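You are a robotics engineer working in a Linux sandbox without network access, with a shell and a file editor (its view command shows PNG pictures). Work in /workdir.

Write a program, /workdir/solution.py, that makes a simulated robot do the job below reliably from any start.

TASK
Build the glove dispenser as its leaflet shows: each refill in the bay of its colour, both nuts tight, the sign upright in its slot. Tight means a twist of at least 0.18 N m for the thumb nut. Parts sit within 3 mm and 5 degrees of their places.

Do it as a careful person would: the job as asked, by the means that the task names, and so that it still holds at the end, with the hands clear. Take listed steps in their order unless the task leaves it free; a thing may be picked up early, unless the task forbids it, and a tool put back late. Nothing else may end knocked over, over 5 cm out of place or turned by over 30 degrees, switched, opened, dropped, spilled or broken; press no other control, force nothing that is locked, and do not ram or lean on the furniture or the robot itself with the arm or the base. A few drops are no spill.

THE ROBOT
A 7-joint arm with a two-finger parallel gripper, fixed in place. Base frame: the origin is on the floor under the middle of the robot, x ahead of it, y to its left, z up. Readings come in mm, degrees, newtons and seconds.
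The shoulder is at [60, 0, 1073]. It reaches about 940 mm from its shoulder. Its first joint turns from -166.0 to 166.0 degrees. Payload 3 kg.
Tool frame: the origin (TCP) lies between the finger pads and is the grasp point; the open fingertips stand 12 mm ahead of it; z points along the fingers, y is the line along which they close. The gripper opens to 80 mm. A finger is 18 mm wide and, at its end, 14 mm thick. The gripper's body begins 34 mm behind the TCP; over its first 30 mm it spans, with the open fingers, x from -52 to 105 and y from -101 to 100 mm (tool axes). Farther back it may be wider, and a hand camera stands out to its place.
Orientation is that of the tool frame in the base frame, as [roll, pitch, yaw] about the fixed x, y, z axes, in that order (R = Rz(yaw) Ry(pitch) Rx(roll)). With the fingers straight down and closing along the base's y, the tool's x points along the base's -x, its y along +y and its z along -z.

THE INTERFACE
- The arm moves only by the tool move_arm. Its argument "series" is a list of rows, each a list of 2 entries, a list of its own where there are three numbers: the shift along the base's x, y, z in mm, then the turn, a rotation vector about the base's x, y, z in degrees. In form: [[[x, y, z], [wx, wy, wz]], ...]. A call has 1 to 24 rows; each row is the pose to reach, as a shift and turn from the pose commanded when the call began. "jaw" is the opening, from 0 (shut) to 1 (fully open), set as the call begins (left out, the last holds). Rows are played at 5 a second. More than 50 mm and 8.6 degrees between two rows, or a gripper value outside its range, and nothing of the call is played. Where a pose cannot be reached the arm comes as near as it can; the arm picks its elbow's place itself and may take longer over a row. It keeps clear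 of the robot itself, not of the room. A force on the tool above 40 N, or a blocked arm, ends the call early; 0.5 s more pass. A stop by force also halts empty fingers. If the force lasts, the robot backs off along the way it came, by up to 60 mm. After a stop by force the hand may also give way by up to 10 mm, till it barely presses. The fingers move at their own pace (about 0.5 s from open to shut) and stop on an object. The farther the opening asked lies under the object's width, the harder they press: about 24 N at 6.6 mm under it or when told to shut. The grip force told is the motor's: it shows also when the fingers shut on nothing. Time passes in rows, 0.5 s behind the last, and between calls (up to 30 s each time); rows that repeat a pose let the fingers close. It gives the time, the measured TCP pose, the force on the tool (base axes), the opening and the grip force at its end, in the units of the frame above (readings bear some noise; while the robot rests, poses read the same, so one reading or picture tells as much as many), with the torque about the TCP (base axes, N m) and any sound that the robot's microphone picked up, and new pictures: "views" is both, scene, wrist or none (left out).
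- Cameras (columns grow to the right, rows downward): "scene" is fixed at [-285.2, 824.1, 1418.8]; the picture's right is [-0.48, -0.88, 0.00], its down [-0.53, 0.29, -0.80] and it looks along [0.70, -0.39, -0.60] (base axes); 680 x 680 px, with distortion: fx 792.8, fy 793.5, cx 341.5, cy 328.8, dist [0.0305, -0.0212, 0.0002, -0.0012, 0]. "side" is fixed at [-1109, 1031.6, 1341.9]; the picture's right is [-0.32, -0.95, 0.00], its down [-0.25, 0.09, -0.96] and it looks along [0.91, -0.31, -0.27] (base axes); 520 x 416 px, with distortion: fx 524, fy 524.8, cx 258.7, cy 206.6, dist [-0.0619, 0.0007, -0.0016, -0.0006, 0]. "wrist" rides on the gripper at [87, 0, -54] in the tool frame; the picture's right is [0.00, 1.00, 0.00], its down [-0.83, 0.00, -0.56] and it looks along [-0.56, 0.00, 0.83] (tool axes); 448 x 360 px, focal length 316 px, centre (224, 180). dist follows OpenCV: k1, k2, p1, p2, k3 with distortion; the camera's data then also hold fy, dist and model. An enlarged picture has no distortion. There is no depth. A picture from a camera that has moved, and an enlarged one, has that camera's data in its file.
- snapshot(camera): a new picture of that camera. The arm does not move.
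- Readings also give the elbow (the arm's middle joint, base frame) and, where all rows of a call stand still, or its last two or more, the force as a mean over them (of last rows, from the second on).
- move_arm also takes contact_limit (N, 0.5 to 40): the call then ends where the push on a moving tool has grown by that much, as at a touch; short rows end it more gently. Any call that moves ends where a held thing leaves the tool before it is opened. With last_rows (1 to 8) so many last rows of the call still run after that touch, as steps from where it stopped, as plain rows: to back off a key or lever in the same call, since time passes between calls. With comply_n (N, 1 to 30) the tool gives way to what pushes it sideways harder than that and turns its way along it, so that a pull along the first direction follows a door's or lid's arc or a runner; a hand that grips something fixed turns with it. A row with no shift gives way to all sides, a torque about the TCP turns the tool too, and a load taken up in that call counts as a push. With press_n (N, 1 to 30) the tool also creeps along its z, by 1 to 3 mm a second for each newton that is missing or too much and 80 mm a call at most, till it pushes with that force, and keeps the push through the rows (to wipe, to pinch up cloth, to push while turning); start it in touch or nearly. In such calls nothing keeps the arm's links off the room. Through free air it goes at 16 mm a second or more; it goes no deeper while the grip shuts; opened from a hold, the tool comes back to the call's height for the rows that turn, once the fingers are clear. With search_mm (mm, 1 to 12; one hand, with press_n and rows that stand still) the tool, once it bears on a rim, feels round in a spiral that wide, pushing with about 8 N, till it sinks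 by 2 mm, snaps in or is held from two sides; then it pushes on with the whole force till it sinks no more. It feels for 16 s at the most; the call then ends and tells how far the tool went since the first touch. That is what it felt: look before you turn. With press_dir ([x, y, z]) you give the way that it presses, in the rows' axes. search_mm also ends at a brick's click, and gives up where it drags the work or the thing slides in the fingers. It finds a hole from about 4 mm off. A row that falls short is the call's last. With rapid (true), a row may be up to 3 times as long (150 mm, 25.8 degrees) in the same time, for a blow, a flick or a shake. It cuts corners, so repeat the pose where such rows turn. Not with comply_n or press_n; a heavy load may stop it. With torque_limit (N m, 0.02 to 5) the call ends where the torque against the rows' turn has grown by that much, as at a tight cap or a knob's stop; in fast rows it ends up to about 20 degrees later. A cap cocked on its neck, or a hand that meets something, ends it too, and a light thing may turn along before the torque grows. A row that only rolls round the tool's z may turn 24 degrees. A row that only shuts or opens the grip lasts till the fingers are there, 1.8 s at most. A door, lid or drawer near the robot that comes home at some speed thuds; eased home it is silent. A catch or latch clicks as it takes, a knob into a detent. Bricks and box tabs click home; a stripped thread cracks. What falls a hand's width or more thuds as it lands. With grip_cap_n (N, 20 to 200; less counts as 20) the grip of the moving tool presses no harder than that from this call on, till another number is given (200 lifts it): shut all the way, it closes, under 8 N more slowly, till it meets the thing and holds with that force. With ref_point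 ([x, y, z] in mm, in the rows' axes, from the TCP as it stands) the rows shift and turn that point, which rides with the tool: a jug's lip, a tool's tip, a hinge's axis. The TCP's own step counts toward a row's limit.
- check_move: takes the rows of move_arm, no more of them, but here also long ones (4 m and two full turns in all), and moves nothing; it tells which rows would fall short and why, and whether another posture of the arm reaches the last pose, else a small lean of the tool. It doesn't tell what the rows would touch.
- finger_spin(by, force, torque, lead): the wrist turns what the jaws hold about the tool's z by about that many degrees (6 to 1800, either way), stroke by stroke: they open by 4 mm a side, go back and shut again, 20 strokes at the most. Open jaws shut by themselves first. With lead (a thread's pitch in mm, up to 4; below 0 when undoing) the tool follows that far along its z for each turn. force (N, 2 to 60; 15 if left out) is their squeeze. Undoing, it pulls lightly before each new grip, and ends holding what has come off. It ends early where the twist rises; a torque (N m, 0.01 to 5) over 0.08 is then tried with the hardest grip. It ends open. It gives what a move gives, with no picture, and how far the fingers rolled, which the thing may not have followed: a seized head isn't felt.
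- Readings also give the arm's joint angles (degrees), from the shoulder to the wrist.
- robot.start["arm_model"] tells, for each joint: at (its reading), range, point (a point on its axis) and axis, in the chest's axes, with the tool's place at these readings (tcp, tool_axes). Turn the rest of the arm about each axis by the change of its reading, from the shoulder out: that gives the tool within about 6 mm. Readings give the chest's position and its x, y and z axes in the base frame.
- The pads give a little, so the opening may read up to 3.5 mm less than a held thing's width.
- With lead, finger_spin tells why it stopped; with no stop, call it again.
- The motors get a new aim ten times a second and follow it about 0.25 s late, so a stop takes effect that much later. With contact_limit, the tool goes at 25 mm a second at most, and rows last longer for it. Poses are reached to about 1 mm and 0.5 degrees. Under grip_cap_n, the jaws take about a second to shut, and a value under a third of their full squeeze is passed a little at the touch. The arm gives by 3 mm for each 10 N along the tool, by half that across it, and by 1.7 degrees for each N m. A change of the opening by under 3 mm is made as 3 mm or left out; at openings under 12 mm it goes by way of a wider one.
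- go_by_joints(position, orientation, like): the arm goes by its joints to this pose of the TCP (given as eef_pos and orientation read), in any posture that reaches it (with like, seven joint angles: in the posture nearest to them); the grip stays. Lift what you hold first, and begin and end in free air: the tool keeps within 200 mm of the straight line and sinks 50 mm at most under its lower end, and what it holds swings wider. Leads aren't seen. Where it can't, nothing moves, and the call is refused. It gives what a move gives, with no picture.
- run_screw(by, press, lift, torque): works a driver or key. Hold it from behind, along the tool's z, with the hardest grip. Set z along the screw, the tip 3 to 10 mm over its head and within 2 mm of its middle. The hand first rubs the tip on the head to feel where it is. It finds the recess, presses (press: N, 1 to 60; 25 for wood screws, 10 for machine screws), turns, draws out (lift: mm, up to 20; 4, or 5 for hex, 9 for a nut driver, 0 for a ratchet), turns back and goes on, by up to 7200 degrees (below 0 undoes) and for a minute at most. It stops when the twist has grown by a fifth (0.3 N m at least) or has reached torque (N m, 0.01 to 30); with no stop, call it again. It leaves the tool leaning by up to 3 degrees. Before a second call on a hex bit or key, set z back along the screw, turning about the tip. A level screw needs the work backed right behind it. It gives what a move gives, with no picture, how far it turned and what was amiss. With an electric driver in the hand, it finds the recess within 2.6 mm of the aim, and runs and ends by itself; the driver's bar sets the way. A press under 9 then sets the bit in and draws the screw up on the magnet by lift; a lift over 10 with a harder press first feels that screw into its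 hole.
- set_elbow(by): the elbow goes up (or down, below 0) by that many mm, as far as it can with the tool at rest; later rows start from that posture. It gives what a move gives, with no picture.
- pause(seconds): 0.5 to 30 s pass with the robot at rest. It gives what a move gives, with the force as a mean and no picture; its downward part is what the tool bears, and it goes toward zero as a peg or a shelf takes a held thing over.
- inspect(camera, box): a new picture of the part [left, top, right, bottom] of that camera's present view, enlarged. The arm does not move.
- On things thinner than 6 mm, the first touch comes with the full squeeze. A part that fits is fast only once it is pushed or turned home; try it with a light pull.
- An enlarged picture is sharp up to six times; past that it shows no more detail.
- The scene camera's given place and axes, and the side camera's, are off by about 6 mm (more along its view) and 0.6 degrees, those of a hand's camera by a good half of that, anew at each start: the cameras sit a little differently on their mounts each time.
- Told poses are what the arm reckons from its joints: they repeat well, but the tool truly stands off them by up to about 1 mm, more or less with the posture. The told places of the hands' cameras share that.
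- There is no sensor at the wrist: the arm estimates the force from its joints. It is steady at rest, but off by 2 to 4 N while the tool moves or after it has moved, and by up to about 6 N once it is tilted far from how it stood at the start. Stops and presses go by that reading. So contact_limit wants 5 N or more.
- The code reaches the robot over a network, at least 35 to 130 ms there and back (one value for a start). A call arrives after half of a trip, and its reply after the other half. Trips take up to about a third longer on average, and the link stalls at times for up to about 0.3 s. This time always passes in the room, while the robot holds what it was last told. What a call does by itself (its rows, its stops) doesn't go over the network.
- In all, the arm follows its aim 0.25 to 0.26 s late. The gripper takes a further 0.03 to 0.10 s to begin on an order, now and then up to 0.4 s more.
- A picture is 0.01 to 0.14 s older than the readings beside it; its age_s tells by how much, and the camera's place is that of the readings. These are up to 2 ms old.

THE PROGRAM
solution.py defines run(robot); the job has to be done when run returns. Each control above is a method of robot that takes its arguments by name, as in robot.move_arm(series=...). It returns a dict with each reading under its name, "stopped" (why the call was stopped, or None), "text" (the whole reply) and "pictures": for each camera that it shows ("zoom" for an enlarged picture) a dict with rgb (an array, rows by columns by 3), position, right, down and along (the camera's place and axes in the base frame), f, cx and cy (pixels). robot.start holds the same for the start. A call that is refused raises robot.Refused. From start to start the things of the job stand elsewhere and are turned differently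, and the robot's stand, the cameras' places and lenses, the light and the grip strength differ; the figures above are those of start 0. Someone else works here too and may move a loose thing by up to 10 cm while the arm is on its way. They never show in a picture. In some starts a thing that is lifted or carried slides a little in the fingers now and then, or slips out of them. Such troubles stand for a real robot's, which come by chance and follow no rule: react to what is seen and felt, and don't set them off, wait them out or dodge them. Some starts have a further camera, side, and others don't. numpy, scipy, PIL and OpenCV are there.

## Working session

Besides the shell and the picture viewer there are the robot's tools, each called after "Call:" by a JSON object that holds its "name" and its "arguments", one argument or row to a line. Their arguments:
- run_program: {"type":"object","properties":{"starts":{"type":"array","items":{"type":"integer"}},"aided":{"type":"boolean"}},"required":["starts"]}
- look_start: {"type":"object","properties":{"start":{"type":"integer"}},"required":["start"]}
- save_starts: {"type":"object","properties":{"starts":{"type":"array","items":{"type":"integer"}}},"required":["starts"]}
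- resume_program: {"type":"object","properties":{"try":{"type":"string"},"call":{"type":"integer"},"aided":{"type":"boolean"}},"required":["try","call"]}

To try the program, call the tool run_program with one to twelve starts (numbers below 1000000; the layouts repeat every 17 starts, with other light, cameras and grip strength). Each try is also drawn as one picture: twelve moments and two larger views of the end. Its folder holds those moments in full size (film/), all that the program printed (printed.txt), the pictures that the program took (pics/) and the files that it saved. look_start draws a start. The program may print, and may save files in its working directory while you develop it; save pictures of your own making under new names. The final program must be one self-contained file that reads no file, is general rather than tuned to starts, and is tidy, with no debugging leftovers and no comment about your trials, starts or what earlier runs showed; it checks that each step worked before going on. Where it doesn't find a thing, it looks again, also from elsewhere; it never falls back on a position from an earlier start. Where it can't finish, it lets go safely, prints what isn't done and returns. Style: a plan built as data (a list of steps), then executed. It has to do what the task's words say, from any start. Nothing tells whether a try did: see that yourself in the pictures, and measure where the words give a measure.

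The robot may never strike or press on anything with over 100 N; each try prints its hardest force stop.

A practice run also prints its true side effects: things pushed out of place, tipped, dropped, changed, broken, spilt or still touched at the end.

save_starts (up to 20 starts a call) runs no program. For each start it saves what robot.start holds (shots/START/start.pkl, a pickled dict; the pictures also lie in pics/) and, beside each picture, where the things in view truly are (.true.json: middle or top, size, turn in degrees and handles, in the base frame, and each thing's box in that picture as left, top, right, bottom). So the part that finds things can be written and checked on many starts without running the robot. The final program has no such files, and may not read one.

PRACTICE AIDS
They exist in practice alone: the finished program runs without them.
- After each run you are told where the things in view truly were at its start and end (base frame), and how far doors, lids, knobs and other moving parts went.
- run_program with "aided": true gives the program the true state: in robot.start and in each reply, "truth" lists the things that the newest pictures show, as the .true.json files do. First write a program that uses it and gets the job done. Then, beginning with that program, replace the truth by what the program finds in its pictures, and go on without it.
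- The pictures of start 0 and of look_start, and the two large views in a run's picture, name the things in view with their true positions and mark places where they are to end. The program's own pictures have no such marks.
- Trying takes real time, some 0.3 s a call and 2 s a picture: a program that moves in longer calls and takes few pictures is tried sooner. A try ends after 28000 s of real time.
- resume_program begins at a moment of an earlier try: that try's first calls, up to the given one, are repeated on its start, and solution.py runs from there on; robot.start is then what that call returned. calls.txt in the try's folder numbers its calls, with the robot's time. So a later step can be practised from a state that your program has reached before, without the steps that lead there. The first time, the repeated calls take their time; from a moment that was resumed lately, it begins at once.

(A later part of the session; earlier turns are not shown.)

```bash
cd /workdir; dev/ov.sh 047; cat dev/ov.sh dev/lg2.sh dev/dbg.py dev/inj.py dev/mkresume.py
```

```text
== 047_start127: The dispenser is built.|
== 047_start128: > straighten|The dispenser is built.|
== 047_start129: The dispenser is built.|
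== 047_start130: > straighten|> feel_round|> straighten|> feel_round|! line_up: stopped in row 4: the held thing left the tool|FALLEN None|! surround: the sign is not where it was|The dispenser is built.|
== 047_start131: > straighten|The dispenser is built.|
== 047_start132: > straighten|! surround: the thumb nut is not where it was|The dispenser is built.|
== 047_start133: > straighten|! follow_nut: BaseMoved the thumb nut is not where it was|> follow_base|The dispenser is built.|
== 047_start134: > straighten|The dispenser is built.|
== 047_start135: ! fit: the sign does not sit in its place|The dispenser is built.|
== 047_start136: ! line_up: stopped in row 13: the held thing left the tool|3  FALLEN None|! survey: nowhere to be seen: sign|3  FALLEN None|! survey: nowhere to be seen: sign|3  FALLEN None|! survey: nowhere to be seen: sign|3  FALLEN None|! survey: nowhere to be seen: sign|3  FALLEN None|! survey: nowhere to be seen: sign|3  FALLEN None|! survey: nowhere to be seen: sign|3  FALLEN None|
== 047_start137: > straighten|! line_up: stopped in row 14: the held thing left the tool|The dispenser is built.|
== 047_start138: The dispenser is built.|
#!/bin/bash
for d in /workdir/runs/$1_start*; do echo "== $(basename $d): $(grep -v '^\s*$' $d/printed.txt | sed 's/  */ /g' | grep -E '^!|^> (feel|straighten|put_back|give|follow_base|INJECT|stand_up)|Could|built|Error|CONFIRM None|FALLEN None|passed its limit.*$' | grep -v TEXT | sed 's/^ #\([0-9]*\) .*passed its limit.*/STOP#\1/; s/Trouble //; s/; the commanded.*//' | cut -c1-90 | uniq -c | sed 's/^ *1 //; s/^ *//' | head -${2:-14} | tr '\n' '|')"; done
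#!/bin/bash
# lg2.sh run pattern before after [occurrence]
grep -v '^\s*$' /workdir/runs/$1/printed.txt | grep -v ' pause ' | grep -v "TEXT wrist_torque: [^|]*$" | sed 's/  */ /g; s/; the commanded.*//' > /tmp/lg2.txt
n=$(grep -n -E "$2" /tmp/lg2.txt | sed -n "${5:-1}p" | cut -d: -f1)
sed -n "$((n-$3>0?n-$3:1)),$((n+$4))p" /tmp/lg2.txt | cut -c1-${W:-200}
import sys, pickle, traceback, time as _time
np.set_printoptions(precision=2, suppress=True, linewidth=220)
LOG = []; STATES = {}; CUR = {}
class Spy:
    def __init__(self, robot):
        self._r = robot; self.start = robot.start; self.Refused = robot.Refused; self.n = 0; self.truth = {}; CUR["spy"] = self
    def __getattr__(self, name):
        def call(**kw):
            r = getattr(self._r, name)(**kw); self.n += 1
            if name == "check_move": print(f"  #{self.n} CHECK {len(kw['series'])}", r["text"].split("truth")[0][:130].replace("\n", " "))
            if r.get("truth"): CUR["truth"] = r["truth"]
            for t in r.get("truth") or []:
                if not all(k in t for k in ("centre", "yaw", "tilt")): continue
                old = self.truth.setdefault(t["name"], [])
                if not any(np.linalg.norm(np.subtract(t["centre"], o["centre"])) < 1.9 and abs(wrap(t["yaw"] - o["yaw"])) < 1.9 and abs(t["tilt"] - o["tilt"]) < 1.9 for o in old):
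                    old.append(t); print("   TRUE", t["name"], t["centre"], t["yaw"], t["tilt"])
            if "eef_pos" in r and name not in ("snapshot", "inspect"):
                o = {k: (round(float(v), 2) if isinstance(v, float) else v) for k, v in kw.items() if k != "series"}
                s = kw.get("series")
                print(f"  #{self.n} t{r['time_s']:.0f} {name[:6]} {len(s) if s else ''} {s[-1] if s else ''} {o or ''} -> {r['eef_pos']} F{r['contact_force']} g{r['finger_gap']}/{r['finger_force']} q{[round(q) for q in r['joint angles']]} {r['stopped'] or ''}")
                if r["stopped"] or name not in ("move_arm", "pause") or "sound" in r["text"] or "hear" in r["text"]: print("     TEXT", " | ".join(l for l in r["text"].splitlines() if not l.startswith(("time_s", "eef_pos", "orient", "contact_f", "finger_g", "finger_f", "joint", "elbow", "chest", "truth"))))
            return r
        return call
_fit_shape = fit_shape
def overlay(pic, shape, pose, boxes):
    k = 1.4
    im = cv2.resize((255 * (np.clip(pic.image[..., ::-1], 0, 255) / 255.) ** .7).astype(np.uint8), None, fx=k, fy=k, interpolation=cv2.INTER_CUBIC)
    m = Matches(pic, shape, pose, boxes, 0.6)
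    if m.count:
        for u, ok in zip(pic.project(carry(pose, m.local))[0], m.near * m.firmness):
            cv2.circle(im, tuple((((u + .5) * k - .5) * 8).astype(int).tolist()), 7, (0, 255, 0) if ok > .5 else (0, 0, 255), -1, cv2.LINE_AA, 3)
    return im
def fit_shape(pictures, shape, guess, slack, boxes=(), *a, **kw):
    f = _fit_shape(pictures, shape, guess, slack, boxes, *a, **kw); CUR["fits"] = CUR.get("fits", 0) + 1
    who = sys._getframe(1).f_code.co_name
    if who in ("refine_base",): show(f, who, 1, pictures, shape, guess, boxes)
    if shape is NUT.shape and len(pictures) == 1 and pictures[0].focus > 400 and not a: print(f" NUTZOOM sup {f.support:.2f} col {f.colour:.2f} seen {f.seen:.2f} at {f.pose[:3, 3]} pic {pictures[0].n}")
    return f
def show(f, who, tries, pictures, shape, guess, boxes):
    n = len(LOG); LOG.append(0)
    print(f" FIT{n} {who} x{tries} sup {f.support:.2f} col {f.colour:.2f} seen {f.seen:.2f} moved {to_twist(inverse(guess) @ f.pose)} at {f.pose[:3, 3]} yaw {bearing(f.pose[:3, 0]):.2f} pics {[getattr(p, 'n', None) for p in pictures]}")
    if who != "spot_fallen" or f.support > 0.55: cv2.imwrite(f"fit{n:03d}.jpg", np.hstack([overlay(p, shape, f.pose, boxes) for p in pictures]))
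    be = CUR["builder"].bench
    STATES[n] = dict(who=who, pics=[(getattr(p, "n", None), p.camera, p.fingers) for p in pictures], tool=be.arm.pose, gap=be.arm.gap, mount=be.mount, base=be.base, colours=be.colours, seat=CUR["builder"].seat,
                     parts=[(p.kind.name, p.pose, p.last, p.grip, p.seat) for p in be.parts], homes=[p.home for p in be.parts], guess=guess, result=f.pose, truth=CUR.get('truth'))
_best_fit = best_fit
def best_fit(pictures, shape, guesses, slack, boxes, *a, **kw):
    CUR["fits"] = 0
    f = _best_fit(pictures, shape, guesses, slack, boxes, *a, **kw)
    who = sys._getframe(1).f_code.co_name
    if who == "spot_part": return f
    show(f, "spot_fallen" if who == "<listcomp>" else who, CUR["fits"] - 1, pictures, shape, guesses[0], boxes)
    return f
_picture = Bench.picture
def _numbered(self, data):
    p = _picture(self, data); p.n = CUR["spy"].n; return p
Bench.picture = _numbered
_init = Builder.__init__
def _binit(self, robot):
    _init(self, robot); CUR["builder"] = self
Builder.__init__ = _binit
def _trace(cls, name):
    fn = getattr(cls, name)
    def w(self, *a, **k):
        if name not in ("plan_grasp", "off_seat", "spot_base", "pose_at_seat"): print(f"> {name}", *[x if isinstance(x, str) else x.name if isinstance(x, Kind) else x.kind.name for x in a if isinstance(x, (Kind, Part, str))])
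        try:
            r = fn(self, *a, **k)
        except Trouble as e:
            if not hasattr(e, "told"): print(f"! {name}: {type(e).__name__} {e}"); e.told = 1
            raise
        if name == "plan_grasp": print(f" GRASP {a[0].kind.name} cost {r.cost:.2f}", "" if r.tool is None else f"gap {r.gap} grip {to_twist(inverse(r.grip))[:3]} pitch {np.degrees(np.arccos(min(1,-r.tool[2,2]))):.0f} posture {np.array(self.arm.posture(r.tool))} {np.array(self.arm.posture(self.bench.base @ r.seat @ inverse(r.grip)))}")
        if name == "spot_fallen": print(" FALLEN", None if a[0].pose is None else (a[0].pose[:3, 3], a[0].pose[2, :3]))
        if name == "plan_turn" and not r[0]: print(" TURN none")
        elif name == "plan_turn": print(f" TURN cost {r[0].cost:.2f} gap {r[0].gap} at {inverse(r[0].grip)[:3, 3]} tool z {r[0].tool[:3, 2]} x {r[0].tool[:3, 0]} then z {(r[1] @ inverse(r[0].grip))[:3, 2]} rest {r[1][:3, 3]} up {r[1][2, :3]}")
        if name == "off_seat": print(" OFF", r)
        if name == "spot_base": print(" SPOT", r and (round(r.support, 2), round(r.seen, 2), r.pose[:3, 3], round(bearing(r.pose[:3, 0]), 2)))
        if name == "pose_at_seat": print(" SEAT", a[0].kind.name, None if r is None else to_twist(inverse(self.base @ a[1]) @ r))
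        if name in ("follow_nut", "stands_fast"): print(" HEIGHT", name, r)
        if name == "confirm": print(" CONFIRM", None if a[0].pose is None else a[0].pose[:3, 3])
        if name == "calibrate" and cls is Bench: print(" MOUNT", to_twist(self.mount), "BASE", self.base[:3, 3], bearing(self.base[:3, 0]))
        if name == "survey": print(" PARTS", [(p.kind.name, None if p.pose is None else np.round(p.pose[:3, 3], 1).tolist()) for p in self.parts if p.seat is None])
        return r
    setattr(cls, name, w)
for _n in "spot_fallen find_base follow_base calibrate confirm spot_base pose_at_seat check_seat check_all survey".split(): _trace(Bench, _n)
for _n in "drag plan_turn stand_up topple set_down plan_grasp surround take line_up tip_in feel_round straighten insert off_seat let_go put_back steady gauge fit follow_nut run_down stands_fast tighten withdraw recover give_up".split(): _trace(Builder, _n)
_run = run
def run(robot):
    print("wall", _time.strftime("%H:%M:%S"))
    try:
        _run(Spy(robot))
    except Exception:
        print(traceback.format_exc()[-700:])
    pickle.dump(STATES, open("states.pkl", "wb"))
    print("cpu", _time.process_time(), "wall", _time.strftime("%H:%M:%S")); print(("\u200b" * 1) + " " * 2600)
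_line_up = Builder.line_up
def line_up(self):
    if "rng" not in CUR:
        rng = CUR["rng"] = np.random.default_rng(int(abs(np.sum(CUR["spy"].start["pictures"]["wrist"]["rgb"]))))
        CUR["drops"] = {rng.choice([0, 1]), rng.choice([2, 3, 4]), rng.choice([5, 5, 6, 7])}
    rng, arm, bench = CUR["rng"], self.arm, self.bench
    n = sum(p.seat is not None for p in bench.parts)
    if n in CUR["drops"]:
        CUR["drops"].discard(n)
        goal = self.over_seat(CARRY - carry(self.seat, bench.held.kind.foot)[2])
        poses = arm.path(at_height(arm.pose, goal[2, 3]), goal, 5, 2)
        share = rng.uniform(0.0, 1.0); pose = poses[int(share * len(poses))]
        a = rng.uniform(0, 2 * np.pi); tilt = rng.uniform(3, 22)
        pose = pose @ turn([np.cos(a), 0.4 * np.sin(a), 0], tilt)
        print("> INJECT", bench.held.kind.name, round(share, 2), round(tilt))
        bench.travel(pose); arm.set_jaws(80); arm.set_jaws(0)
        raise Trouble("injected drop")
    return _line_up(self)
Builder.line_up = line_up
"""mkresume.py run fit_index step_index start_pkl -> /tmp/res.py (append after dbg)"""
import sys,pickle,base64,zlib,numpy as np
name,k,step,spk=sys.argv[1],int(sys.argv[2]),int(sys.argv[3]),sys.argv[4]
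st=pickle.load(open(f'/workdir/runs/{name}/states.pkl','rb'))[k]
start=pickle.load(open(spk,'rb')); w=dict(start['pictures']['wrist']); w['rgb']=np.zeros((360,448,3),np.uint8)
start={k:v for k,v in start.items() if k not in('pictures','truth')}; start['pictures']={'wrist':w}
keep={k:st[k] for k in('mount','base','colours','parts','homes')}
blob=base64.b64encode(zlib.compress(pickle.dumps((start,keep)))).decode()
open('/tmp/res.py','w').write(f'''
import base64, zlib
START0, ST = pickle.loads(zlib.decompress(base64.b64decode("{blob}")))
del PLAN[:{step}]
_init2 = Builder.__init__
def _resumed(self, robot):
    now = robot.start; robot.start = START0
    _init2(self, robot); self.arm.note(now); be = self.bench
    be.mount, be.base, be.colours = ST["mount"], ST["base"], ST["colours"]; be.base_shape = base_shape(be.colours)
    free = list(be.parts)
    for (n, pose, last, grip, seat), h in zip(ST["parts"], ST["homes"]):
        p = next(p for p in free if p.kind.name == n); free.remove(p); p.pose, p.last, p.seat, p.home = pose, last, seat, h
        if seat is None: p.forget()
Builder.__init__ = _resumed
''')
```

```bash
cd /workdir; cat dev/hist.py; ls runs/047_start136 runs/047_start136/film; grep -n "" runs/047_start136/printed.txt | sed -n 1,5p; W=200 dev/lg2.sh 047_start136 "TROUBLE" 30 20 1
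```

```text
import sys,glob,json,re,pickle; sys.path.insert(0,'/workdir/dev')
import sol
from sol import *
np.set_printoptions(precision=2,suppress=True,linewidth=200)
class Run:
    def __init__(s,name):
        s.dir=f'/workdir/runs/{name}'; s.states=pickle.load(open(s.dir+'/states.pkl','rb'))
        calls=[int(l.split()[0]) for l in open(s.dir+'/calls.txt') if 'snapshot' in l or 'inspect' in l]
        files=sorted((f for f in glob.glob(s.dir+'/pics/*.png') if '/000_' not in f),key=lambda f:int(f.split('/')[-1].split('_')[0]))
        s.files=dict(zip(calls,files)); s.log=open(s.dir+'/printed.txt').read().splitlines()
        s.info={}; cur=''; phase=''; true={}
        for l in s.log:
            if l.startswith('> fit '): cur=l[6:]
            if l.startswith('> '): phase=l[2:].split()[0]
            m=re.match(r'\s+TRUE (.*?) \[(.*?)\] (\S+) (\S+)',l)
            if m: true[m[1]]=(np.array(m[2].split(','),float),float(m[3]),float(m[4]))
            m=re.match(r' FIT(\d+) ',l)
            if m: s.info[int(m[1])]=dict(cur=cur,phase=phase,true=dict(true),line=l)
    def data(s,n):
        f=s.files[n]; d=json.load(open(f[:-3]+'json')); d['rgb']=cv2.imread(f)[...,::-1].copy(); return d
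    def pics(s,k):
        out=[]
        for n,cam,fing in s.states[k]['pics']:
            p=Picture(s.data(n),fingers=fing); p.camera=cam; out.append(p)
        return out
    def builder(s,k):
        st=s.states[k]; start=pickle.load(open('/workdir/shots/0/start.pkl','rb'))
        b=Builder(type('R',(),dict(start=start))()); be=b.bench
        b.arm.pose=st['tool']; b.arm.gap=st['gap']; be.mount=st['mount']; be.base=st['base']; be.colours=st['colours']; be.base_shape=base_shape(be.colours); b.seat=st['seat']
        free=list(be.parts)
        for (n,pose,last,grip,seat),h in zip(st['parts'],st.get('homes',[None]*9)):
            p=next(p for p in free if p.kind.name==n); free.remove(p); p.pose,p.last,p.grip,p.seat,p.home=pose,last,grip,seat,(pose if h is None else h)
        return b
def overlay(pic, shape, pose, boxes, k=1.4):
    im = cv2.resize((255 * (np.clip(pic.image[..., ::-1], 0, 255) / 255.) ** .7).astype(np.uint8), None, fx=k, fy=k, interpolation=cv2.INTER_CUBIC)
    m = Matches(pic, shape, pose, boxes, 0.6)
    if m.count:
        for u, ok in zip(pic.project(carry(pose, m.local))[0], m.near * m.firmness):
            cv2.circle(im, tuple((((u + .5) * k - .5) * 8).astype(int).tolist()), 7, (0, 255, 0) if ok > .5 else (0, 0, 255), -1, cv2.LINE_AA, 3)
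    return im
runs/047_start136:
calls.txt
film
film.png
fit000.jpg
fit001.jpg
fit002.jpg
fit003.jpg
fit004.jpg
fit005.jpg
fit006.jpg
fit007.jpg
fit008.jpg
fit009.jpg
fit010.jpg
fit011.jpg
fit012.jpg
fit013.jpg
fit014.jpg
fit015.jpg
fit016.jpg
fit017.jpg
fit018.jpg
fit019.jpg
fit020.jpg
fit021.jpg
fit022.jpg
fit023.jpg
fit024.jpg
fit025.jpg
fit026.jpg
fit027.jpg
fit028.jpg
fit029.jpg
fit030.jpg
fit031.jpg
fit032.jpg
fit033.jpg
fit034.jpg
fit035.jpg
fit036.jpg
fit037.jpg
fit038.jpg
fit039.jpg
fit040.jpg
fit041.jpg
fit042.jpg
fit043.jpg
fit044.jpg
fit045.jpg
fit046.jpg
fit047.jpg
fit048.jpg
fit049.jpg
fit050.jpg
fit051.jpg
fit052.jpg
fit053.jpg
fit054.jpg
fit055.jpg
fit056.jpg
fit057.jpg
fit058.jpg
fit059.jpg
fit060.jpg
fit061.jpg
fit062.jpg
fit063.jpg
fit064.jpg
fit065.jpg
fit066.jpg
fit067.jpg
fit068.jpg
fit069.jpg
fit070.jpg
fit071.jpg
fit072.jpg
fit073.jpg
fit074.jpg
fit075.jpg
fit076.jpg
fit077.jpg
fit078.jpg
fit079.jpg
fit080.jpg
fit081.jpg
fit082.jpg
fit083.jpg
fit084.jpg
fit085.jpg
fit086.jpg
fit087.jpg
fit088.jpg
fit089.jpg
fit090.jpg
fit091.jpg
fit092.jpg
fit093.jpg
fit094.jpg
fit095.jpg
fit096.jpg
fit097.jpg
fit116.jpg
fit117.jpg
fit118.jpg
fit119.jpg
fit120.jpg
fit121.jpg
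fit140.jpg
fit141.jpg
fit142.jpg
fit143.jpg
fit144.jpg
fit145.jpg
fit164.jpg
fit165.jpg
fit166.jpg
fit167.jpg
fit168.jpg
fit169.jpg
fit188.jpg
fit189.jpg
fit190.jpg
fit191.jpg
fit192.jpg
fit193.jpg
fit212.jpg
fit213.jpg
fit214.jpg
fit215.jpg
fit216.jpg
fit217.jpg
fit236.jpg
fit237.jpg
fit238.jpg
fit239.jpg
fit240.jpg
fit241.jpg
fit260.jpg
fit261.jpg
fit262.jpg
fit263.jpg
fit264.jpg
fit265.jpg
fit284.jpg
fit285.jpg
fit286.jpg
fit287.jpg
fit288.jpg
fit289.jpg
fit308.jpg
fit309.jpg
fit310.jpg
fit311.jpg
fit312.jpg
fit313.jpg
fit332.jpg
fit333.jpg
fit334.jpg
fit335.jpg
fit336.jpg
fit337.jpg
pics
printed.txt
solution.py
states.pkl

runs/047_start136/film:
00_0s.png
01_72s.png
02_157s.png
03_384s.png
04_657s.png
05_907s.png
06_1245s.png
07_1700s.png
08_2214s.png
09_2727s.png
10_3185s.png
11_3718s.png
1:wall 22:15:51
2:> find_base
3:  #1 t1 move_a 2 [[0.0, 0.0, 0.0], [0.0, 0.0, 0.0]] {'jaw': 1.0} -> [388.5, 19.0, 1073.4] F[0.1, -0.3, 0.0] g80.0/0.1 q[9, -40, -5, 155, -4, 65, 6] 
4: SPOT (0.85, np.float64(0.92), array([430.73, 474.12, 738.96]), -47.66)
5:> calibrate
wall 22:15:51
> find_base
 #1 t1 move_a 2 [[0.0, 0.0, 0.0], [0.0, 0.0, 0.0]] {'jaw': 1.0} -> [388.5, 19.0, 1073.4] F[0.1, -0.3, 0.0] g80.0/0.1 q[9, -40, -5, 155, -4, 65, 6] 
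 SPOT (0.85, np.float64(0.92), array([430.73, 474.12, 738.96]), -47.66)
> calibrate
 #3 t5 move_a 14 [[-18.1, 494.0, -126.0], [1.3, 4.1, -33.0]] {'jaw': 1.0} -> [370.2, 513.0, 947.0] F[0.0, -0.5, 1.3] g80.0/0.0 q[29, 20, 30, 115, -7, 48, 96] 
 SPOT (0.88, np.float64(0.87), array([431.51, 480.47, 737.29]), -47.51)
 #7 t11 move_a 13 [[-16.2, -132.3, -29.2], [3.0, -17.5, 84.8]] {'jaw': 1.0} -> [355.0, 380.0, 918.3] F[-0.2, 1.7, 0.8] g80.0/0.2 q[16, 0, 37, 149, 0, 19, 0] 
 SPOT (0.84, np.float64(0.8), array([432.55, 477.42, 736.81]), -47.46)
 #10 t15 move_a 6 [[80.1, 100.1, 38.9], [-28.6, 22.4, -0.2]] {'jaw': 1.0} -> [434.0, 480.4, 956.2] F[1.9, 0.8, -0.5] g80.0/0.0 q[28, 36, 31, 86, -15, 87, 10] 
 SPOT (0.93, np.float64(0.82), array([434.79, 479.72, 737.43]), -47.56)
 #14 t22 move_a 12 [[39.3, -43.0, -6.0], [17.7, 0.3, 79.3]] {'jaw': 1.0} -> [473.7, 437.6, 950.9] F[1.2, -0.4, 0.0] g80.0/0.0 q[9, 23, 42, 112, -29, 55, -65] 
 SPOT (0.88, np.float64(0.99), array([435.62, 479.98, 737.15]), -47.61)
 #18 t29 move_a 13 [[-13.8, 60.9, 4.1], [-0.9, -7.8, 84.7]] {'jaw': 1.0} -> [460.0, 498.6, 955.3] F[-0.1, -0.7, 2.4] g80.0/0.1 q[-1, 30, 56, 115, -46, 40, -135] 
 SPOT (0.93, np.float64(0.97), array([433.89, 481.62, 737.62]), -47.54)
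 FIT0 calibrate x5 sup 1.00 col 0.50 seen 0.50 moved [-0.07 -1.08 -0.97 -0. -0. 0. ] at [459.1 499.17 956.22] yaw 36.90 pics [23, 24]
 MOUNT [ 1.04 -0.27 5.96 0.19 0.03 -0.2 ] BASE [433.77 480.41 731.46] -47.349936814642675
> survey
 #25 t37 move_a 19 [[-324.4, 86.3, 104.1], [0.5, 1.1, -134.2]] {'jaw': 1.0} -> [135.2, 584.8, 1059.3] F[-0.1, 0.3, 2.0] g80.0/0.1 q[43, 23, 47, 95, -15, 84, 10] 
 NUTZOOM sup 0.32 col 0.75 seen 0.83 at [388.16 588.74 730.63] pic 28
```

```bash
cd /workdir; W=230 dev/lg2.sh 047_start136 "left the tool" 25 22 1; echo; W=230 dev/lg2.sh 047_start135 "sign does not sit" 45 25 1
```

```text
> check_seat thumb nut
 #603 t932 move_a 2 [[0.0, 0.0, 21.2], [0.0, 0.0, 0.0]] -> [539.5, 430.3, 893.0] F[-0.5, 0.6, 0.7] g37.4/0.1 q[18, 32, 26, 105, -19, 47, -2] 
 #604 t933 move_a 4 [[-14.6, -22.6, 86.6], [-6.8, 4.7, -0.0]] {'jaw': 1.0} -> [525.9, 408.3, 979.7] F[-0.4, -0.6, 1.0] g80.0/0.0 q[17, 24, 28, 101, -14, 66, -5] 
 FIT87 refit_base x9 sup 0.76 col 0.98 seen 0.38 moved [ 0.99 -0.5 0.65 0. -0.05 0.63] at [433.49 479.04 732.31] yaw -46.75 pics [607]
 #608 t940 move_a 11 [[-11.9, 27.7, 0.3], [-0.0, 0.0, -70.0]] {'jaw': 1.0} -> [514.0, 435.5, 980.0] F[0.7, -1.5, 2.2] g80.0/0.1 q[24, 23, 20, 102, -1, 61, 58] 
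 FIT88 refit_base x9 sup 0.76 col 0.97 seen 0.31 moved [-0.59 0.35 -0.23 0.01 -0.02 -0.18] at [433.35 479.71 732.09] yaw -46.93 pics [610]
 FIT89 pose_at_seat x1 sup 0.44 col 1.00 seen 1.00 moved [ 0.07 -0.11 0.36 -0.2 0.28 0. ] at [539.93 430.05 822.93] yaw -46.93 pics [607, 610]
 SEAT thumb nut [ 0.07 -0.11 0.36 -0.2 0.28 0. ]
> fit sign
> survey
 PARTS [('sign', [728.0, 315.7, 791.1])]
 GRASP sign cost 0.28 gap 22.0 grip [ 0. 14. 44.5] pitch 0 posture [ 81.61 -11.42] [127.09 -83.11]
> surround sign
 GRASP sign cost 0.28 gap 22.0 grip [ 0. 14. 44.5] pitch 0 posture [ 81.61 -11.42] [127.09 -83.11]
 #611 t945 move_a 8 [[202.7, -128.2, -84.4], [1.9, -8.3, 50.4]] {'jaw': 1.0} -> [716.3, 307.0, 895.7] F[-1.2, -1.5, 0.7] g80.0/0.0 q[10, 44, 20, 82, -17, 57, -2] 
 FIT90 see_loose x9 sup 0.79 col 1.00 seen 0.83 moved [-0.15 -1.86 0. 0.01 -0.15 0.16] at [729.63 316.65 791.07] yaw 126.66 pics [613]
 GRASP sign cost 0.17 gap 22.0 grip [ 0. 14. 44.5] pitch 0 posture [ 79.74 -11.57] [127.09 -83.11]
 #614 t948 move_a 2 [[2.3, 1.1, -17.2], [0.0, -0.2, 0.4]] {'jaw': 0.28, 'contact_limit': 12} -> [718.3, 308.6, 878.6] F[-1.0, 0.7, 4.0] g22.0/0.1 q[10, 46, 20, 81, -17, 56, -3] 
 FIT91 see_loose x9 sup 0.77 col 1.00 seen 0.71 moved [ 0.03 0.22 0. 0.02 0.12 -0.06] at [729.44 316.54 791.07] yaw 126.60 pics [616]
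 #617 t952 move_a 9 [[-0.0, -0.0, -42.9], [0.0, 0.0, 0.0]] {'contact_limit': 7} -> [718.3, 308.6, 834.7] F[1.6, -1.1, 2.0] g22.0/0.0 q[11, 50, 19, 81, -18, 52, -2] 
> take sign
 #618 t953 move_a 2 [[0.0, 0.0, 0.0], [0.0, 0.0, 0.0]] {'jaw': 0.0} -> [719.0, 308.1, 835.2] F[-0.5, -2.2, 3.0] g4.0/34.9 q[10, 50, 19, 81, -18, 52, -2] 
 #619 t954 move_a 5 [[0.0, 0.0, 25.0], [0.0, 0.0, 0.0]] -> [719.0, 308.3, 860.4] F[-0.3, -2.1, -0.5] g4.0/35.6 q[10, 48, 20, 81, -17, 54, -3] 
> line_up
 #620 t956 move_a 6 [[0.0, 0.0, 136.5], [0.0, 0.0, 0.0]] -> [718.4, 308.4, 997.3] F[0.6, -1.3, 0.4] g4.0/35.0 q[10, 38, 22, 77, -14, 68, -5] 
 #621 t959 move_a 14 [[-202.4, 230.3, -0.6], [0.1, -0.3, 96.4]] -> [518.9, 535.6, 996.7] F[-0.2, 0.0, 1.5] g0.0/27.7 q[18, 39, 42, 84, -27, 68, -68] stopped in row 13: the held thing left the tool
 TEXT wrist_torque: [-0.03, -0.17, -0.15] | heard: thud | stopped in row 13: the held thing left the tool
! line_up: Trouble stopped in row 13: the held thing left the tool
> recover
 #623 t961 move_a 2 [[0.0, 0.0, 0.0], [0.0, 0.0, 0.0]] {'jaw': 0.15} -> [518.8, 535.8, 996.8] F[-1.0, 0.6, 2.1] g12.0/0.0 q[18, 39, 42, 83, -27, 68, -68] 
 #624 t962 move_a 1 [[0.0, 0.0, 5.0], [0.0, 0.0, 0.0]] -> [519.0, 535.7, 1001.8] F[-1.3, 1.9, 2.3] g12.0/0.1 q[18, 39, 42, 83, -27, 68, -68] 
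> fit sign
> check_seat sign
 #625 t963 move_a 3 [[-13.3, -24.4, 15.3], [-6.1, -5.4, -0.0]] {'jaw': 1.0} -> [506.0, 511.4, 1017.5] F[0.7, 0.1, 1.8] g80.0/0.1 q[19, 33, 41, 89, -31, 71, -66] 
 FIT92 refit_base x1 sup 0.84 col 1.00 seen 0.57 moved [ 0.08 -0.32 -0.5 0.01 -0.04 0.11] at [433.17 479.43 731.59] yaw -46.82 pics [627]
 #628 t968 move_a 11 [[-30.3, -4.3, -0.2], [-0.0, -0.1, -70.0]] {'jaw': 1.0} -> [475.4, 506.7, 1017.3] F[0.6, -0.9, 3.0] g80.0/0.1 q[26, 30, 32, 88, -17, 75, -2] 
 FIT93 refit_base x9 sup 0.73 col 1.00 seen 0.42 moved [-0.22 0.45 0.25 -0. -0.03 0.11] at [433.35 479.9 731.83] yaw -46.72 pics [631]
 FIT94 pose_at_seat x11 sup 0.26 col 0.75 seen 0.91 moved [ 2.21 -2.09 -0.21 -0.34 2.29 0.13] at [490.6 531.06 799.08] yaw 43.41 pics [627, 631]
 SEAT sign None
 #632 t974 move_a 8 [[-13.0, 16.6, -0.1], [0.1, -0.0, -46.2]] {'jaw': 1.0} -> [462.4, 523.8, 1016.8] F[0.2, -0.3, 2.9] g80.0/0.0 q[30, 29, 26, 89, -8, 72, 41] 
 FIT95 refit_base x9 sup 0.76 col 1.00 seen 0.41 moved [-0.01 0.12 -0.29 -0.02 -0.01 -0.23] at [433.43 479.99 731.54] yaw -46.94 pics [634]
 #635 t979 move_a 11 [[23.5, -18.9, 0.2], [0.0, 0.2, 70.0]] {'jaw': 1.0} -> [485.7, 504.6, 1016.7] F[-0.1, 0.2, 0.9] g80.0/0.0 q[23, 31, 35, 88, -22, 75, -23] 
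 FIT96 refit_base x9 sup 0.78 col 1.00 seen 0.41 moved [ 0.18 -0.45 0.34 -0. -0.02 0.16] at [433.23 479.55 731.88] yaw -46.79 pics [637]
 FIT97 pose_at_seat x11 sup 0.12 col 0.33 seen 0.97 moved [-0.87 2.85 7.55 -6.89 0.63 -0.63] at [484.9 532.19 806.85] yaw 42.54 pics [634, 637]
 SEAT sign None
> survey
 #638 t984 move_a 6 [[-17.1, -9.7, 5.4], [-5.6, 2.0, -35.5]] {'jaw': 1.0} -> [468.4, 495.1, 1022.3] F[0.6, 0.7, -0.4] g80.0/0.0 q[27, 31, 30, 84, -14, 83, 9] 
> spot_fallen sign

 #613 t957 move_a 2 [[-0.0, -0.0, -5.2], [0.0, 0.0, 0.0]] -> [614.8, 413.2, 882.6] F[-0.4, 0.6, 0.5] g4.1/22.6 q[-2, 49, 44, 91, -19, 54, -88] 
 #614 t958 move_a 2 [[0.0, 0.0, 0.0], [0.2, 0.1, 0.1]] -> [614.6, 413.0, 883.2] F[-0.9, 0.4, -0.8] g4.1/23.4 q[-2, 49, 44, 91, -19, 54, -88] 
 #615 t959 move_a 2 [[0.0, 0.0, 0.0], [-0.2, 0.0, 0.2]] -> [614.8, 412.7, 883.0] F[-1.5, -0.3, 0.2] g4.1/23.2 q[-2, 49, 44, 91, -19, 54, -88] 
 #616 t960 move_a 2 [[-0.3, 0.4, -0.0], [0.0, 0.0, 0.0]] -> [614.7, 414.1, 882.8] F[-1.4, -1.4, 0.3] g4.1/22.8 q[-2, 49, 44, 90, -19, 54, -88] 
 #617 t961 move_a 2 [[-0.3, -0.5, 0.0], [0.0, 0.0, 0.0]] -> [613.7, 412.9, 882.8] F[-1.0, -0.3, -0.2] g4.1/22.8 q[-2, 49, 44, 91, -19, 54, -88] 
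 #618 t962 move_a 2 [[0.3, 0.2, 0.0], [0.0, 0.0, 0.0]] -> [614.8, 412.8, 882.5] F[-1.2, 0.3, -1.6] g4.1/23.4 q[-2, 49, 44, 91, -19, 54, -88] 
 #619 t963 move_a 2 [[-0.3, 0.3, 0.0], [0.0, 0.0, 0.0]] -> [614.3, 413.9, 882.3] F[-1.3, -1.2, -1.0] g4.1/23.1 q[-2, 49, 44, 90, -19, 54, -88] 
 #620 t964 move_a 2 [[-0.0, -0.4, 0.0], [0.0, 0.0, 0.0]] -> [614.1, 413.4, 882.4] F[-1.6, -0.9, -1.8] g4.1/22.9 q[-2, 49, 44, 91, -19, 54, -88] 
 #621 t968 move_a 24 [[-0.0, -0.0, -30.0], [0.0, 0.0, 0.0]] {'contact_limit': 6} -> [614.2, 413.3, 865.0] F[-1.2, 0.8, 0.6] g4.1/23.3 q[-1, 50, 43, 91, -20, 53, -88] stopped in row 18: the force on the tool changed by as much as w
 TEXT wrist_torque: [-0.21, 0.02, -0.04] | stopped in row 18: the force on the tool changed by as much as was asked
 OFF [ 4.06 -0.1 20.01 0.34 0.03 0.06]
 #622 t969 move_a 4 [[0.0, 0.0, 12.0], [0.0, 0.0, 0.0]] -> [614.0, 413.4, 876.4] F[-1.9, -0.1, -2.1] g4.1/22.9 q[-2, 49, 44, 91, -19, 54, -88] 
 #623 t970 move_a 2 [[24.0, 18.4, 1.4], [0.1, 0.1, -0.1]] -> [637.9, 431.4, 877.6] F[-0.3, -1.2, 0.0] g4.1/22.8 q[2, 54, 42, 81, -20, 58, -89] 
 FIT94 see_load x1 sup 0.93 col 0.50 seen 0.31 moved [-0.17 1.37 -0.41 0.27 0.05 0.03] at [628.58 443.23 826.42] yaw -138.59 pics [625, 626]
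 FIT95 refit_base x1 sup 0.85 col 0.50 seen 0.32 moved [ 0.5 0.37 0.6 0.02 -0.03 0.11] at [552.88 378.15 731.99] yaw -48.57 pics [625, 626]
 FIT96 refine_base x1 sup 0.94 col 0.50 seen 0.12 moved [ 0.6 0.08 -0.1 -0. 0. -0. ] at [553.34 377.75 731.89] yaw -48.57 pics [626]
> insert
> tip_in
 #627 t973 move_a 3 [[-16.8, -19.1, -1.2], [2.5, 2.3, 0.0]] -> [621.5, 412.8, 877.0] F[0.4, 0.8, -0.2] g4.1/23.3 q[-3, 52, 45, 88, -17, 56, -90] 
 #628 t974 move_a 2 [[-0.0, -0.0, -5.5], [0.0, 0.0, 0.0]] -> [621.2, 412.6, 871.1] F[0.1, -0.1, 0.6] g4.1/22.8 q[-2, 52, 45, 88, -17, 55, -91] 
 #629 t980 move_a 24 [[0.0, -0.0, -6.0], [0.0, 0.0, 0.0]] {'contact_limit': 12.0} -> [621.5, 412.4, 865.8] F[-0.6, 2.5, -1.0] g4.1/23.0 q[-2, 52, 44, 88, -17, 55, -91] 
 #630 t984 move_a 17 [[-2.5, 2.8, -12.0], [-2.2, -2.0, -0.0]] {'contact_limit': 12.0} -> [620.0, 414.3, 856.1] F[0.7, -2.3, 4.2] g4.1/23.3 q[-1, 52, 43, 89, -19, 53, -89] 
 OFF [-0.69 0.83 5.71 -0.71 -0.04 -0.19]
 OFF [-0.69 0.83 5.71 -0.71 -0.04 -0.19]
 #631 t986 move_a 6 [[-0.0, -0.0, -8.7], [0.0, 0.0, 0.0]] {'contact_limit': 10} -> [619.3, 415.3, 852.9] F[-0.4, -0.3, 1.8] g4.1/23.0 q[0, 52, 42, 89, -19, 53, -89] stopped in row 6: the force on the tool changed by as much as was
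 TEXT wrist_torque: [-0.24, 0.3, 0.07] | stopped in row 6: the force on the tool changed by as much as was asked
 FIT97 see_load x1 sup 0.97 col 1.00 seen 0.34 moved [ 0.28 -0.49 0.15 -2.64 -0.14 0.04] at [609.02 428.03 802.02] yaw -138.69 pics [634]
 OFF [-0.53 -0.64 2.61 -3.15 -0.27 -0.13]
> let_go
 #635 t989 move_a 2 [[0.0, 0.0, 0.0], [0.0, 0.0, 0.0]] {'jaw': 0.09} -> [619.4, 415.3, 852.9] F[-0.1, 0.4, 0.3] g8.1/0.0 q[0, 52, 42, 89, -19, 53, -89] 
 #637 t992 move_a 2 [[0.0, 0.0, 0.0], [0.0, 0.0, 0.0]] {'jaw': 0.3} -> [619.4, 415.3, 852.9] F[-0.1, 0.4, 0.3] g24.1/0.1 q[0, 52, 42, 89, -19, 53, -89] 
 #638 t994 move_a 7 [[0.0, 0.0, 50.0], [0.0, 0.0, 0.0]] -> [618.8, 415.4, 902.9] F[-0.6, 0.1, -1.5] g24.1/0.0 q[-2, 48, 45, 89, -17, 57, -89] 
> check_seat sign
 #639 t996 move_a 5 [[9.2, -7.9, 114.0], [-19.3, -16.7, -0.0]] {'jaw': 1.0} -> [627.8, 408.0, 1016.9] F[-0.5, 0.0, -0.9] g79.9/0.1 q[9, 35, 38, 85, -31, 70, -78] 
 FIT98 refit_base x1 sup 0.86 col 1.00 seen 0.55 moved [-0.15 0.01 -0.33 0.01 -0.01 -0.1 ] at [553.25 377.86 731.56] yaw -48.67 pics [642]
 #643 t1001 move_a 11 [[-31.1, -5.2, 0.3], [0.1, 0.0, -70.0]] {'jaw': 1.0} -> [597.0, 402.1, 1017.1] F[0.2, 0.3, -0.7] g79.9/0.0 q[16, 32, 28, 84, -18, 76, -14] 
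 FIT99 refit_base x9 sup 0.76 col 1.00 seen 0.41 moved [ 0.07 0.61 0.12 0. -0.01 0.04] at [553.75 378.22 731.68] yaw -48.63 pics [645]
 FIT100 pose_at_seat x7 sup 0.98 col 1.00 seen 1.00 moved [-0.75 -2.72 7.76 -6.63 0.35 -0.19] at [608.22 430.17 806.97] yaw -138.84 pics [642, 645]
 SEAT sign [-0.75 -2.72 7.76 -6.63 0.35 -0.19]
 #646 t1006 move_a 9 [[-15.2, 22.9, -0.3], [0.1, -0.1, -58.6]] {'jaw': 1.0} -> [582.0, 425.3, 1016.1] F[-0.2, -0.4, 0.2] g79.9/0.1 q[21, 30, 21, 85, -6, 73, 40] 
 FIT101 refit_base x9 sup 0.79 col 1.00 seen 0.41 moved [ 0.52 -0.12 -0.36 -0.04 -0.01 -0.14] at [554. 377.74 731.33] yaw -48.77 pics [648]
 #649 t1012 move_a 11 [[20.5, -24.1, 0.7], [0.0, -0.0, 70.0]] {'jaw': 1.0} -> [602.0, 401.2, 1016.6] F[0.0, -0.5, -0.6] g79.9/0.0 q[15, 32, 30, 84, -20, 76, -25] 
 FIT102 refit_base x9 sup 0.77 col 1.00 seen 0.38 moved [-0.59 -0.19 0.33 0. -0.01 0.08] at [553.47 378.06 731.66] yaw -48.68 pics [651]
 FIT103 pose_at_seat x7 sup 0.96 col 0.74 seen 0.98 moved [-0.56 -2.7 7.75 -6.41 0.14 -0.12] at [607.89 429.87 806.87] yaw -138.81 pics [648, 651]
 SEAT sign [-0.56 -2.7 7.75 -6.41 0.14 -0.12]
! fit: Trouble the sign does not sit in its place
> recover
 #653 t1017 move_a 1 [[0.0, 0.0, 5.0], [0.0, 0.0, 0.0]] -> [601.9, 401.1, 1022.4] F[-0.8, -0.4, -1.4] g79.9/0.0 q[15, 32, 30, 83, -20, 77, -25] 
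> fit sign
> check_seat sign
 #654 t1018 move_a 2 [[0.3, -0.1, -5.8], [0.1, -0.1, -0.0]] {'jaw': 1.0} -> [602.4, 401.1, 1016.2] F[-0.5, -1.1, 0.3] g79.9/0.0 q[15, 33, 30, 83, -20, 76, -25] 
 FIT104 refit_base x9 sup 0.79 col 1.00 seen 0.38 moved [-0.02 -0.09 0.03 0. -0. 0. ] at [553.39 378.02 731.69] yaw -48.68 pics [656]
 #657 t1024 move_a 11 [[-20.8, 23.9, 0.3], [-0.0, -0.2, -70.0]] {'jaw': 1.0} -> [581.6, 425.2, 1016.8] F[0.8, 0.3, -0.1] g79.9/0.0 q[21, 30, 21, 84, -6, 74, 40] 
 FIT105 refit_base x9 sup 0.78 col 1.00 seen 0.42 moved [ 0.54 0.31 -0.27 -0.04 -0.01 -0.1 ] at [553.98 377.81 731.42] yaw -48.78 pics [659]
 FIT106 pose_at_seat x6 sup 0.96 col 0.89 seen 0.98 moved [ 0.55 2.63 7.74 6.48 -0.14 -0.11] at [608.55 429.52 806.59] yaw 41.10 pics [656, 659]
 SEAT sign [ 0.55 2.63 7.74 6.48 -0.14 -0.11]
 #660 t1028 move_a 2 [[0.7, -0.3, -0.5], [0.3, 0.0, 0.0]] {'jaw': 1.0} -> [582.3, 424.6, 1016.0] F[-0.5, 0.3, -0.6] g79.9/0.0 q[21, 30, 21, 85, -6, 72, 40] 
 FIT107 refit_base x1 sup 0.80 col 1.00 seen 0.40 moved [ 0.14 -0.26 -0.09 -0.04 -0.01 -0.02] at [553.87 377.53 731.34] yaw -48.81 pics [662]
 #663 t1032 move_a 11 [[20.6, -23.9, 0.4], [-0.4, 0.2, 70.0]] {'jaw': 1.0} -> [602.7, 400.7, 1016.6] F[-0.6, 1.5, -0.5] g79.9/0.1 q[14, 33, 31, 84, -21, 76, -24] 
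 FIT108 refit_base x9 sup 0.77 col 1.00 seen 0.38 moved [-0.5 0. 0.25 0.01 -0.01 0.12] at [553.54 377.92 731.59] yaw -48.69 pics [665]
 FIT109 pose_at_seat x6 sup 0.95 col 0.76 seen 0.98 moved [ 0.52 2.69 7.82 6.48 -0.14 -0.09] at [607.98 429.77 806.8 ] yaw 41.22 pics [662, 665]
 SEAT sign [ 0.52 2.69 7.82 6.48 -0.14 -0.09]
> survey
 PARTS [('sign', [608.0, 429.8, 806.8])]
 GRASP sign cost 0.30 gap 22.0 grip [ 0. 14. 44.5] pitch 6 posture [107.34 -96.6 ] [109.69 -94.48]
> surround sign
 GRASP sign cost 0.30 gap 22.0 grip [ 0. 14. 44.5] pitch 6 posture [107.34 -96.6 ] [109.69 -94.48]
 #666 t1038 move_a 10 [[17.6, 14.9, -107.0], [14.7, 3.3, 58.2]] {'jaw': 1.0} -> [620.8, 415.6, 909.4] F[0.2, 0.1, 0.2] g79.9/0.0 q[4, 44, 40, 89, -25, 58, -82] 
 FIT110 see_loose x9 sup 0.79 col 1.00 seen 0.55 moved [-0.52 0.2 0. 0.01 -0.01 -0. ] at [607.46 429.58 806.82] yaw 41.22 pics [668]
 GRASP sign cost 0.17 gap 22.0 grip [ 0. 14. 44.5] pitch 6 posture [107.89 -96.59] [109.69 -94.48]
 #669 t1041 move_a 2 [[-1.0, -0.2, -17.1], [0.2, -0.1, -0.1]] {'jaw': 0.28, 'contact_limit': 12} -> [619.6, 415.8, 892.5] F[-2.0, 0.0, 0.9] g21.8/0.1 q[4, 46, 40, 89, -26, 56, -82] 
```

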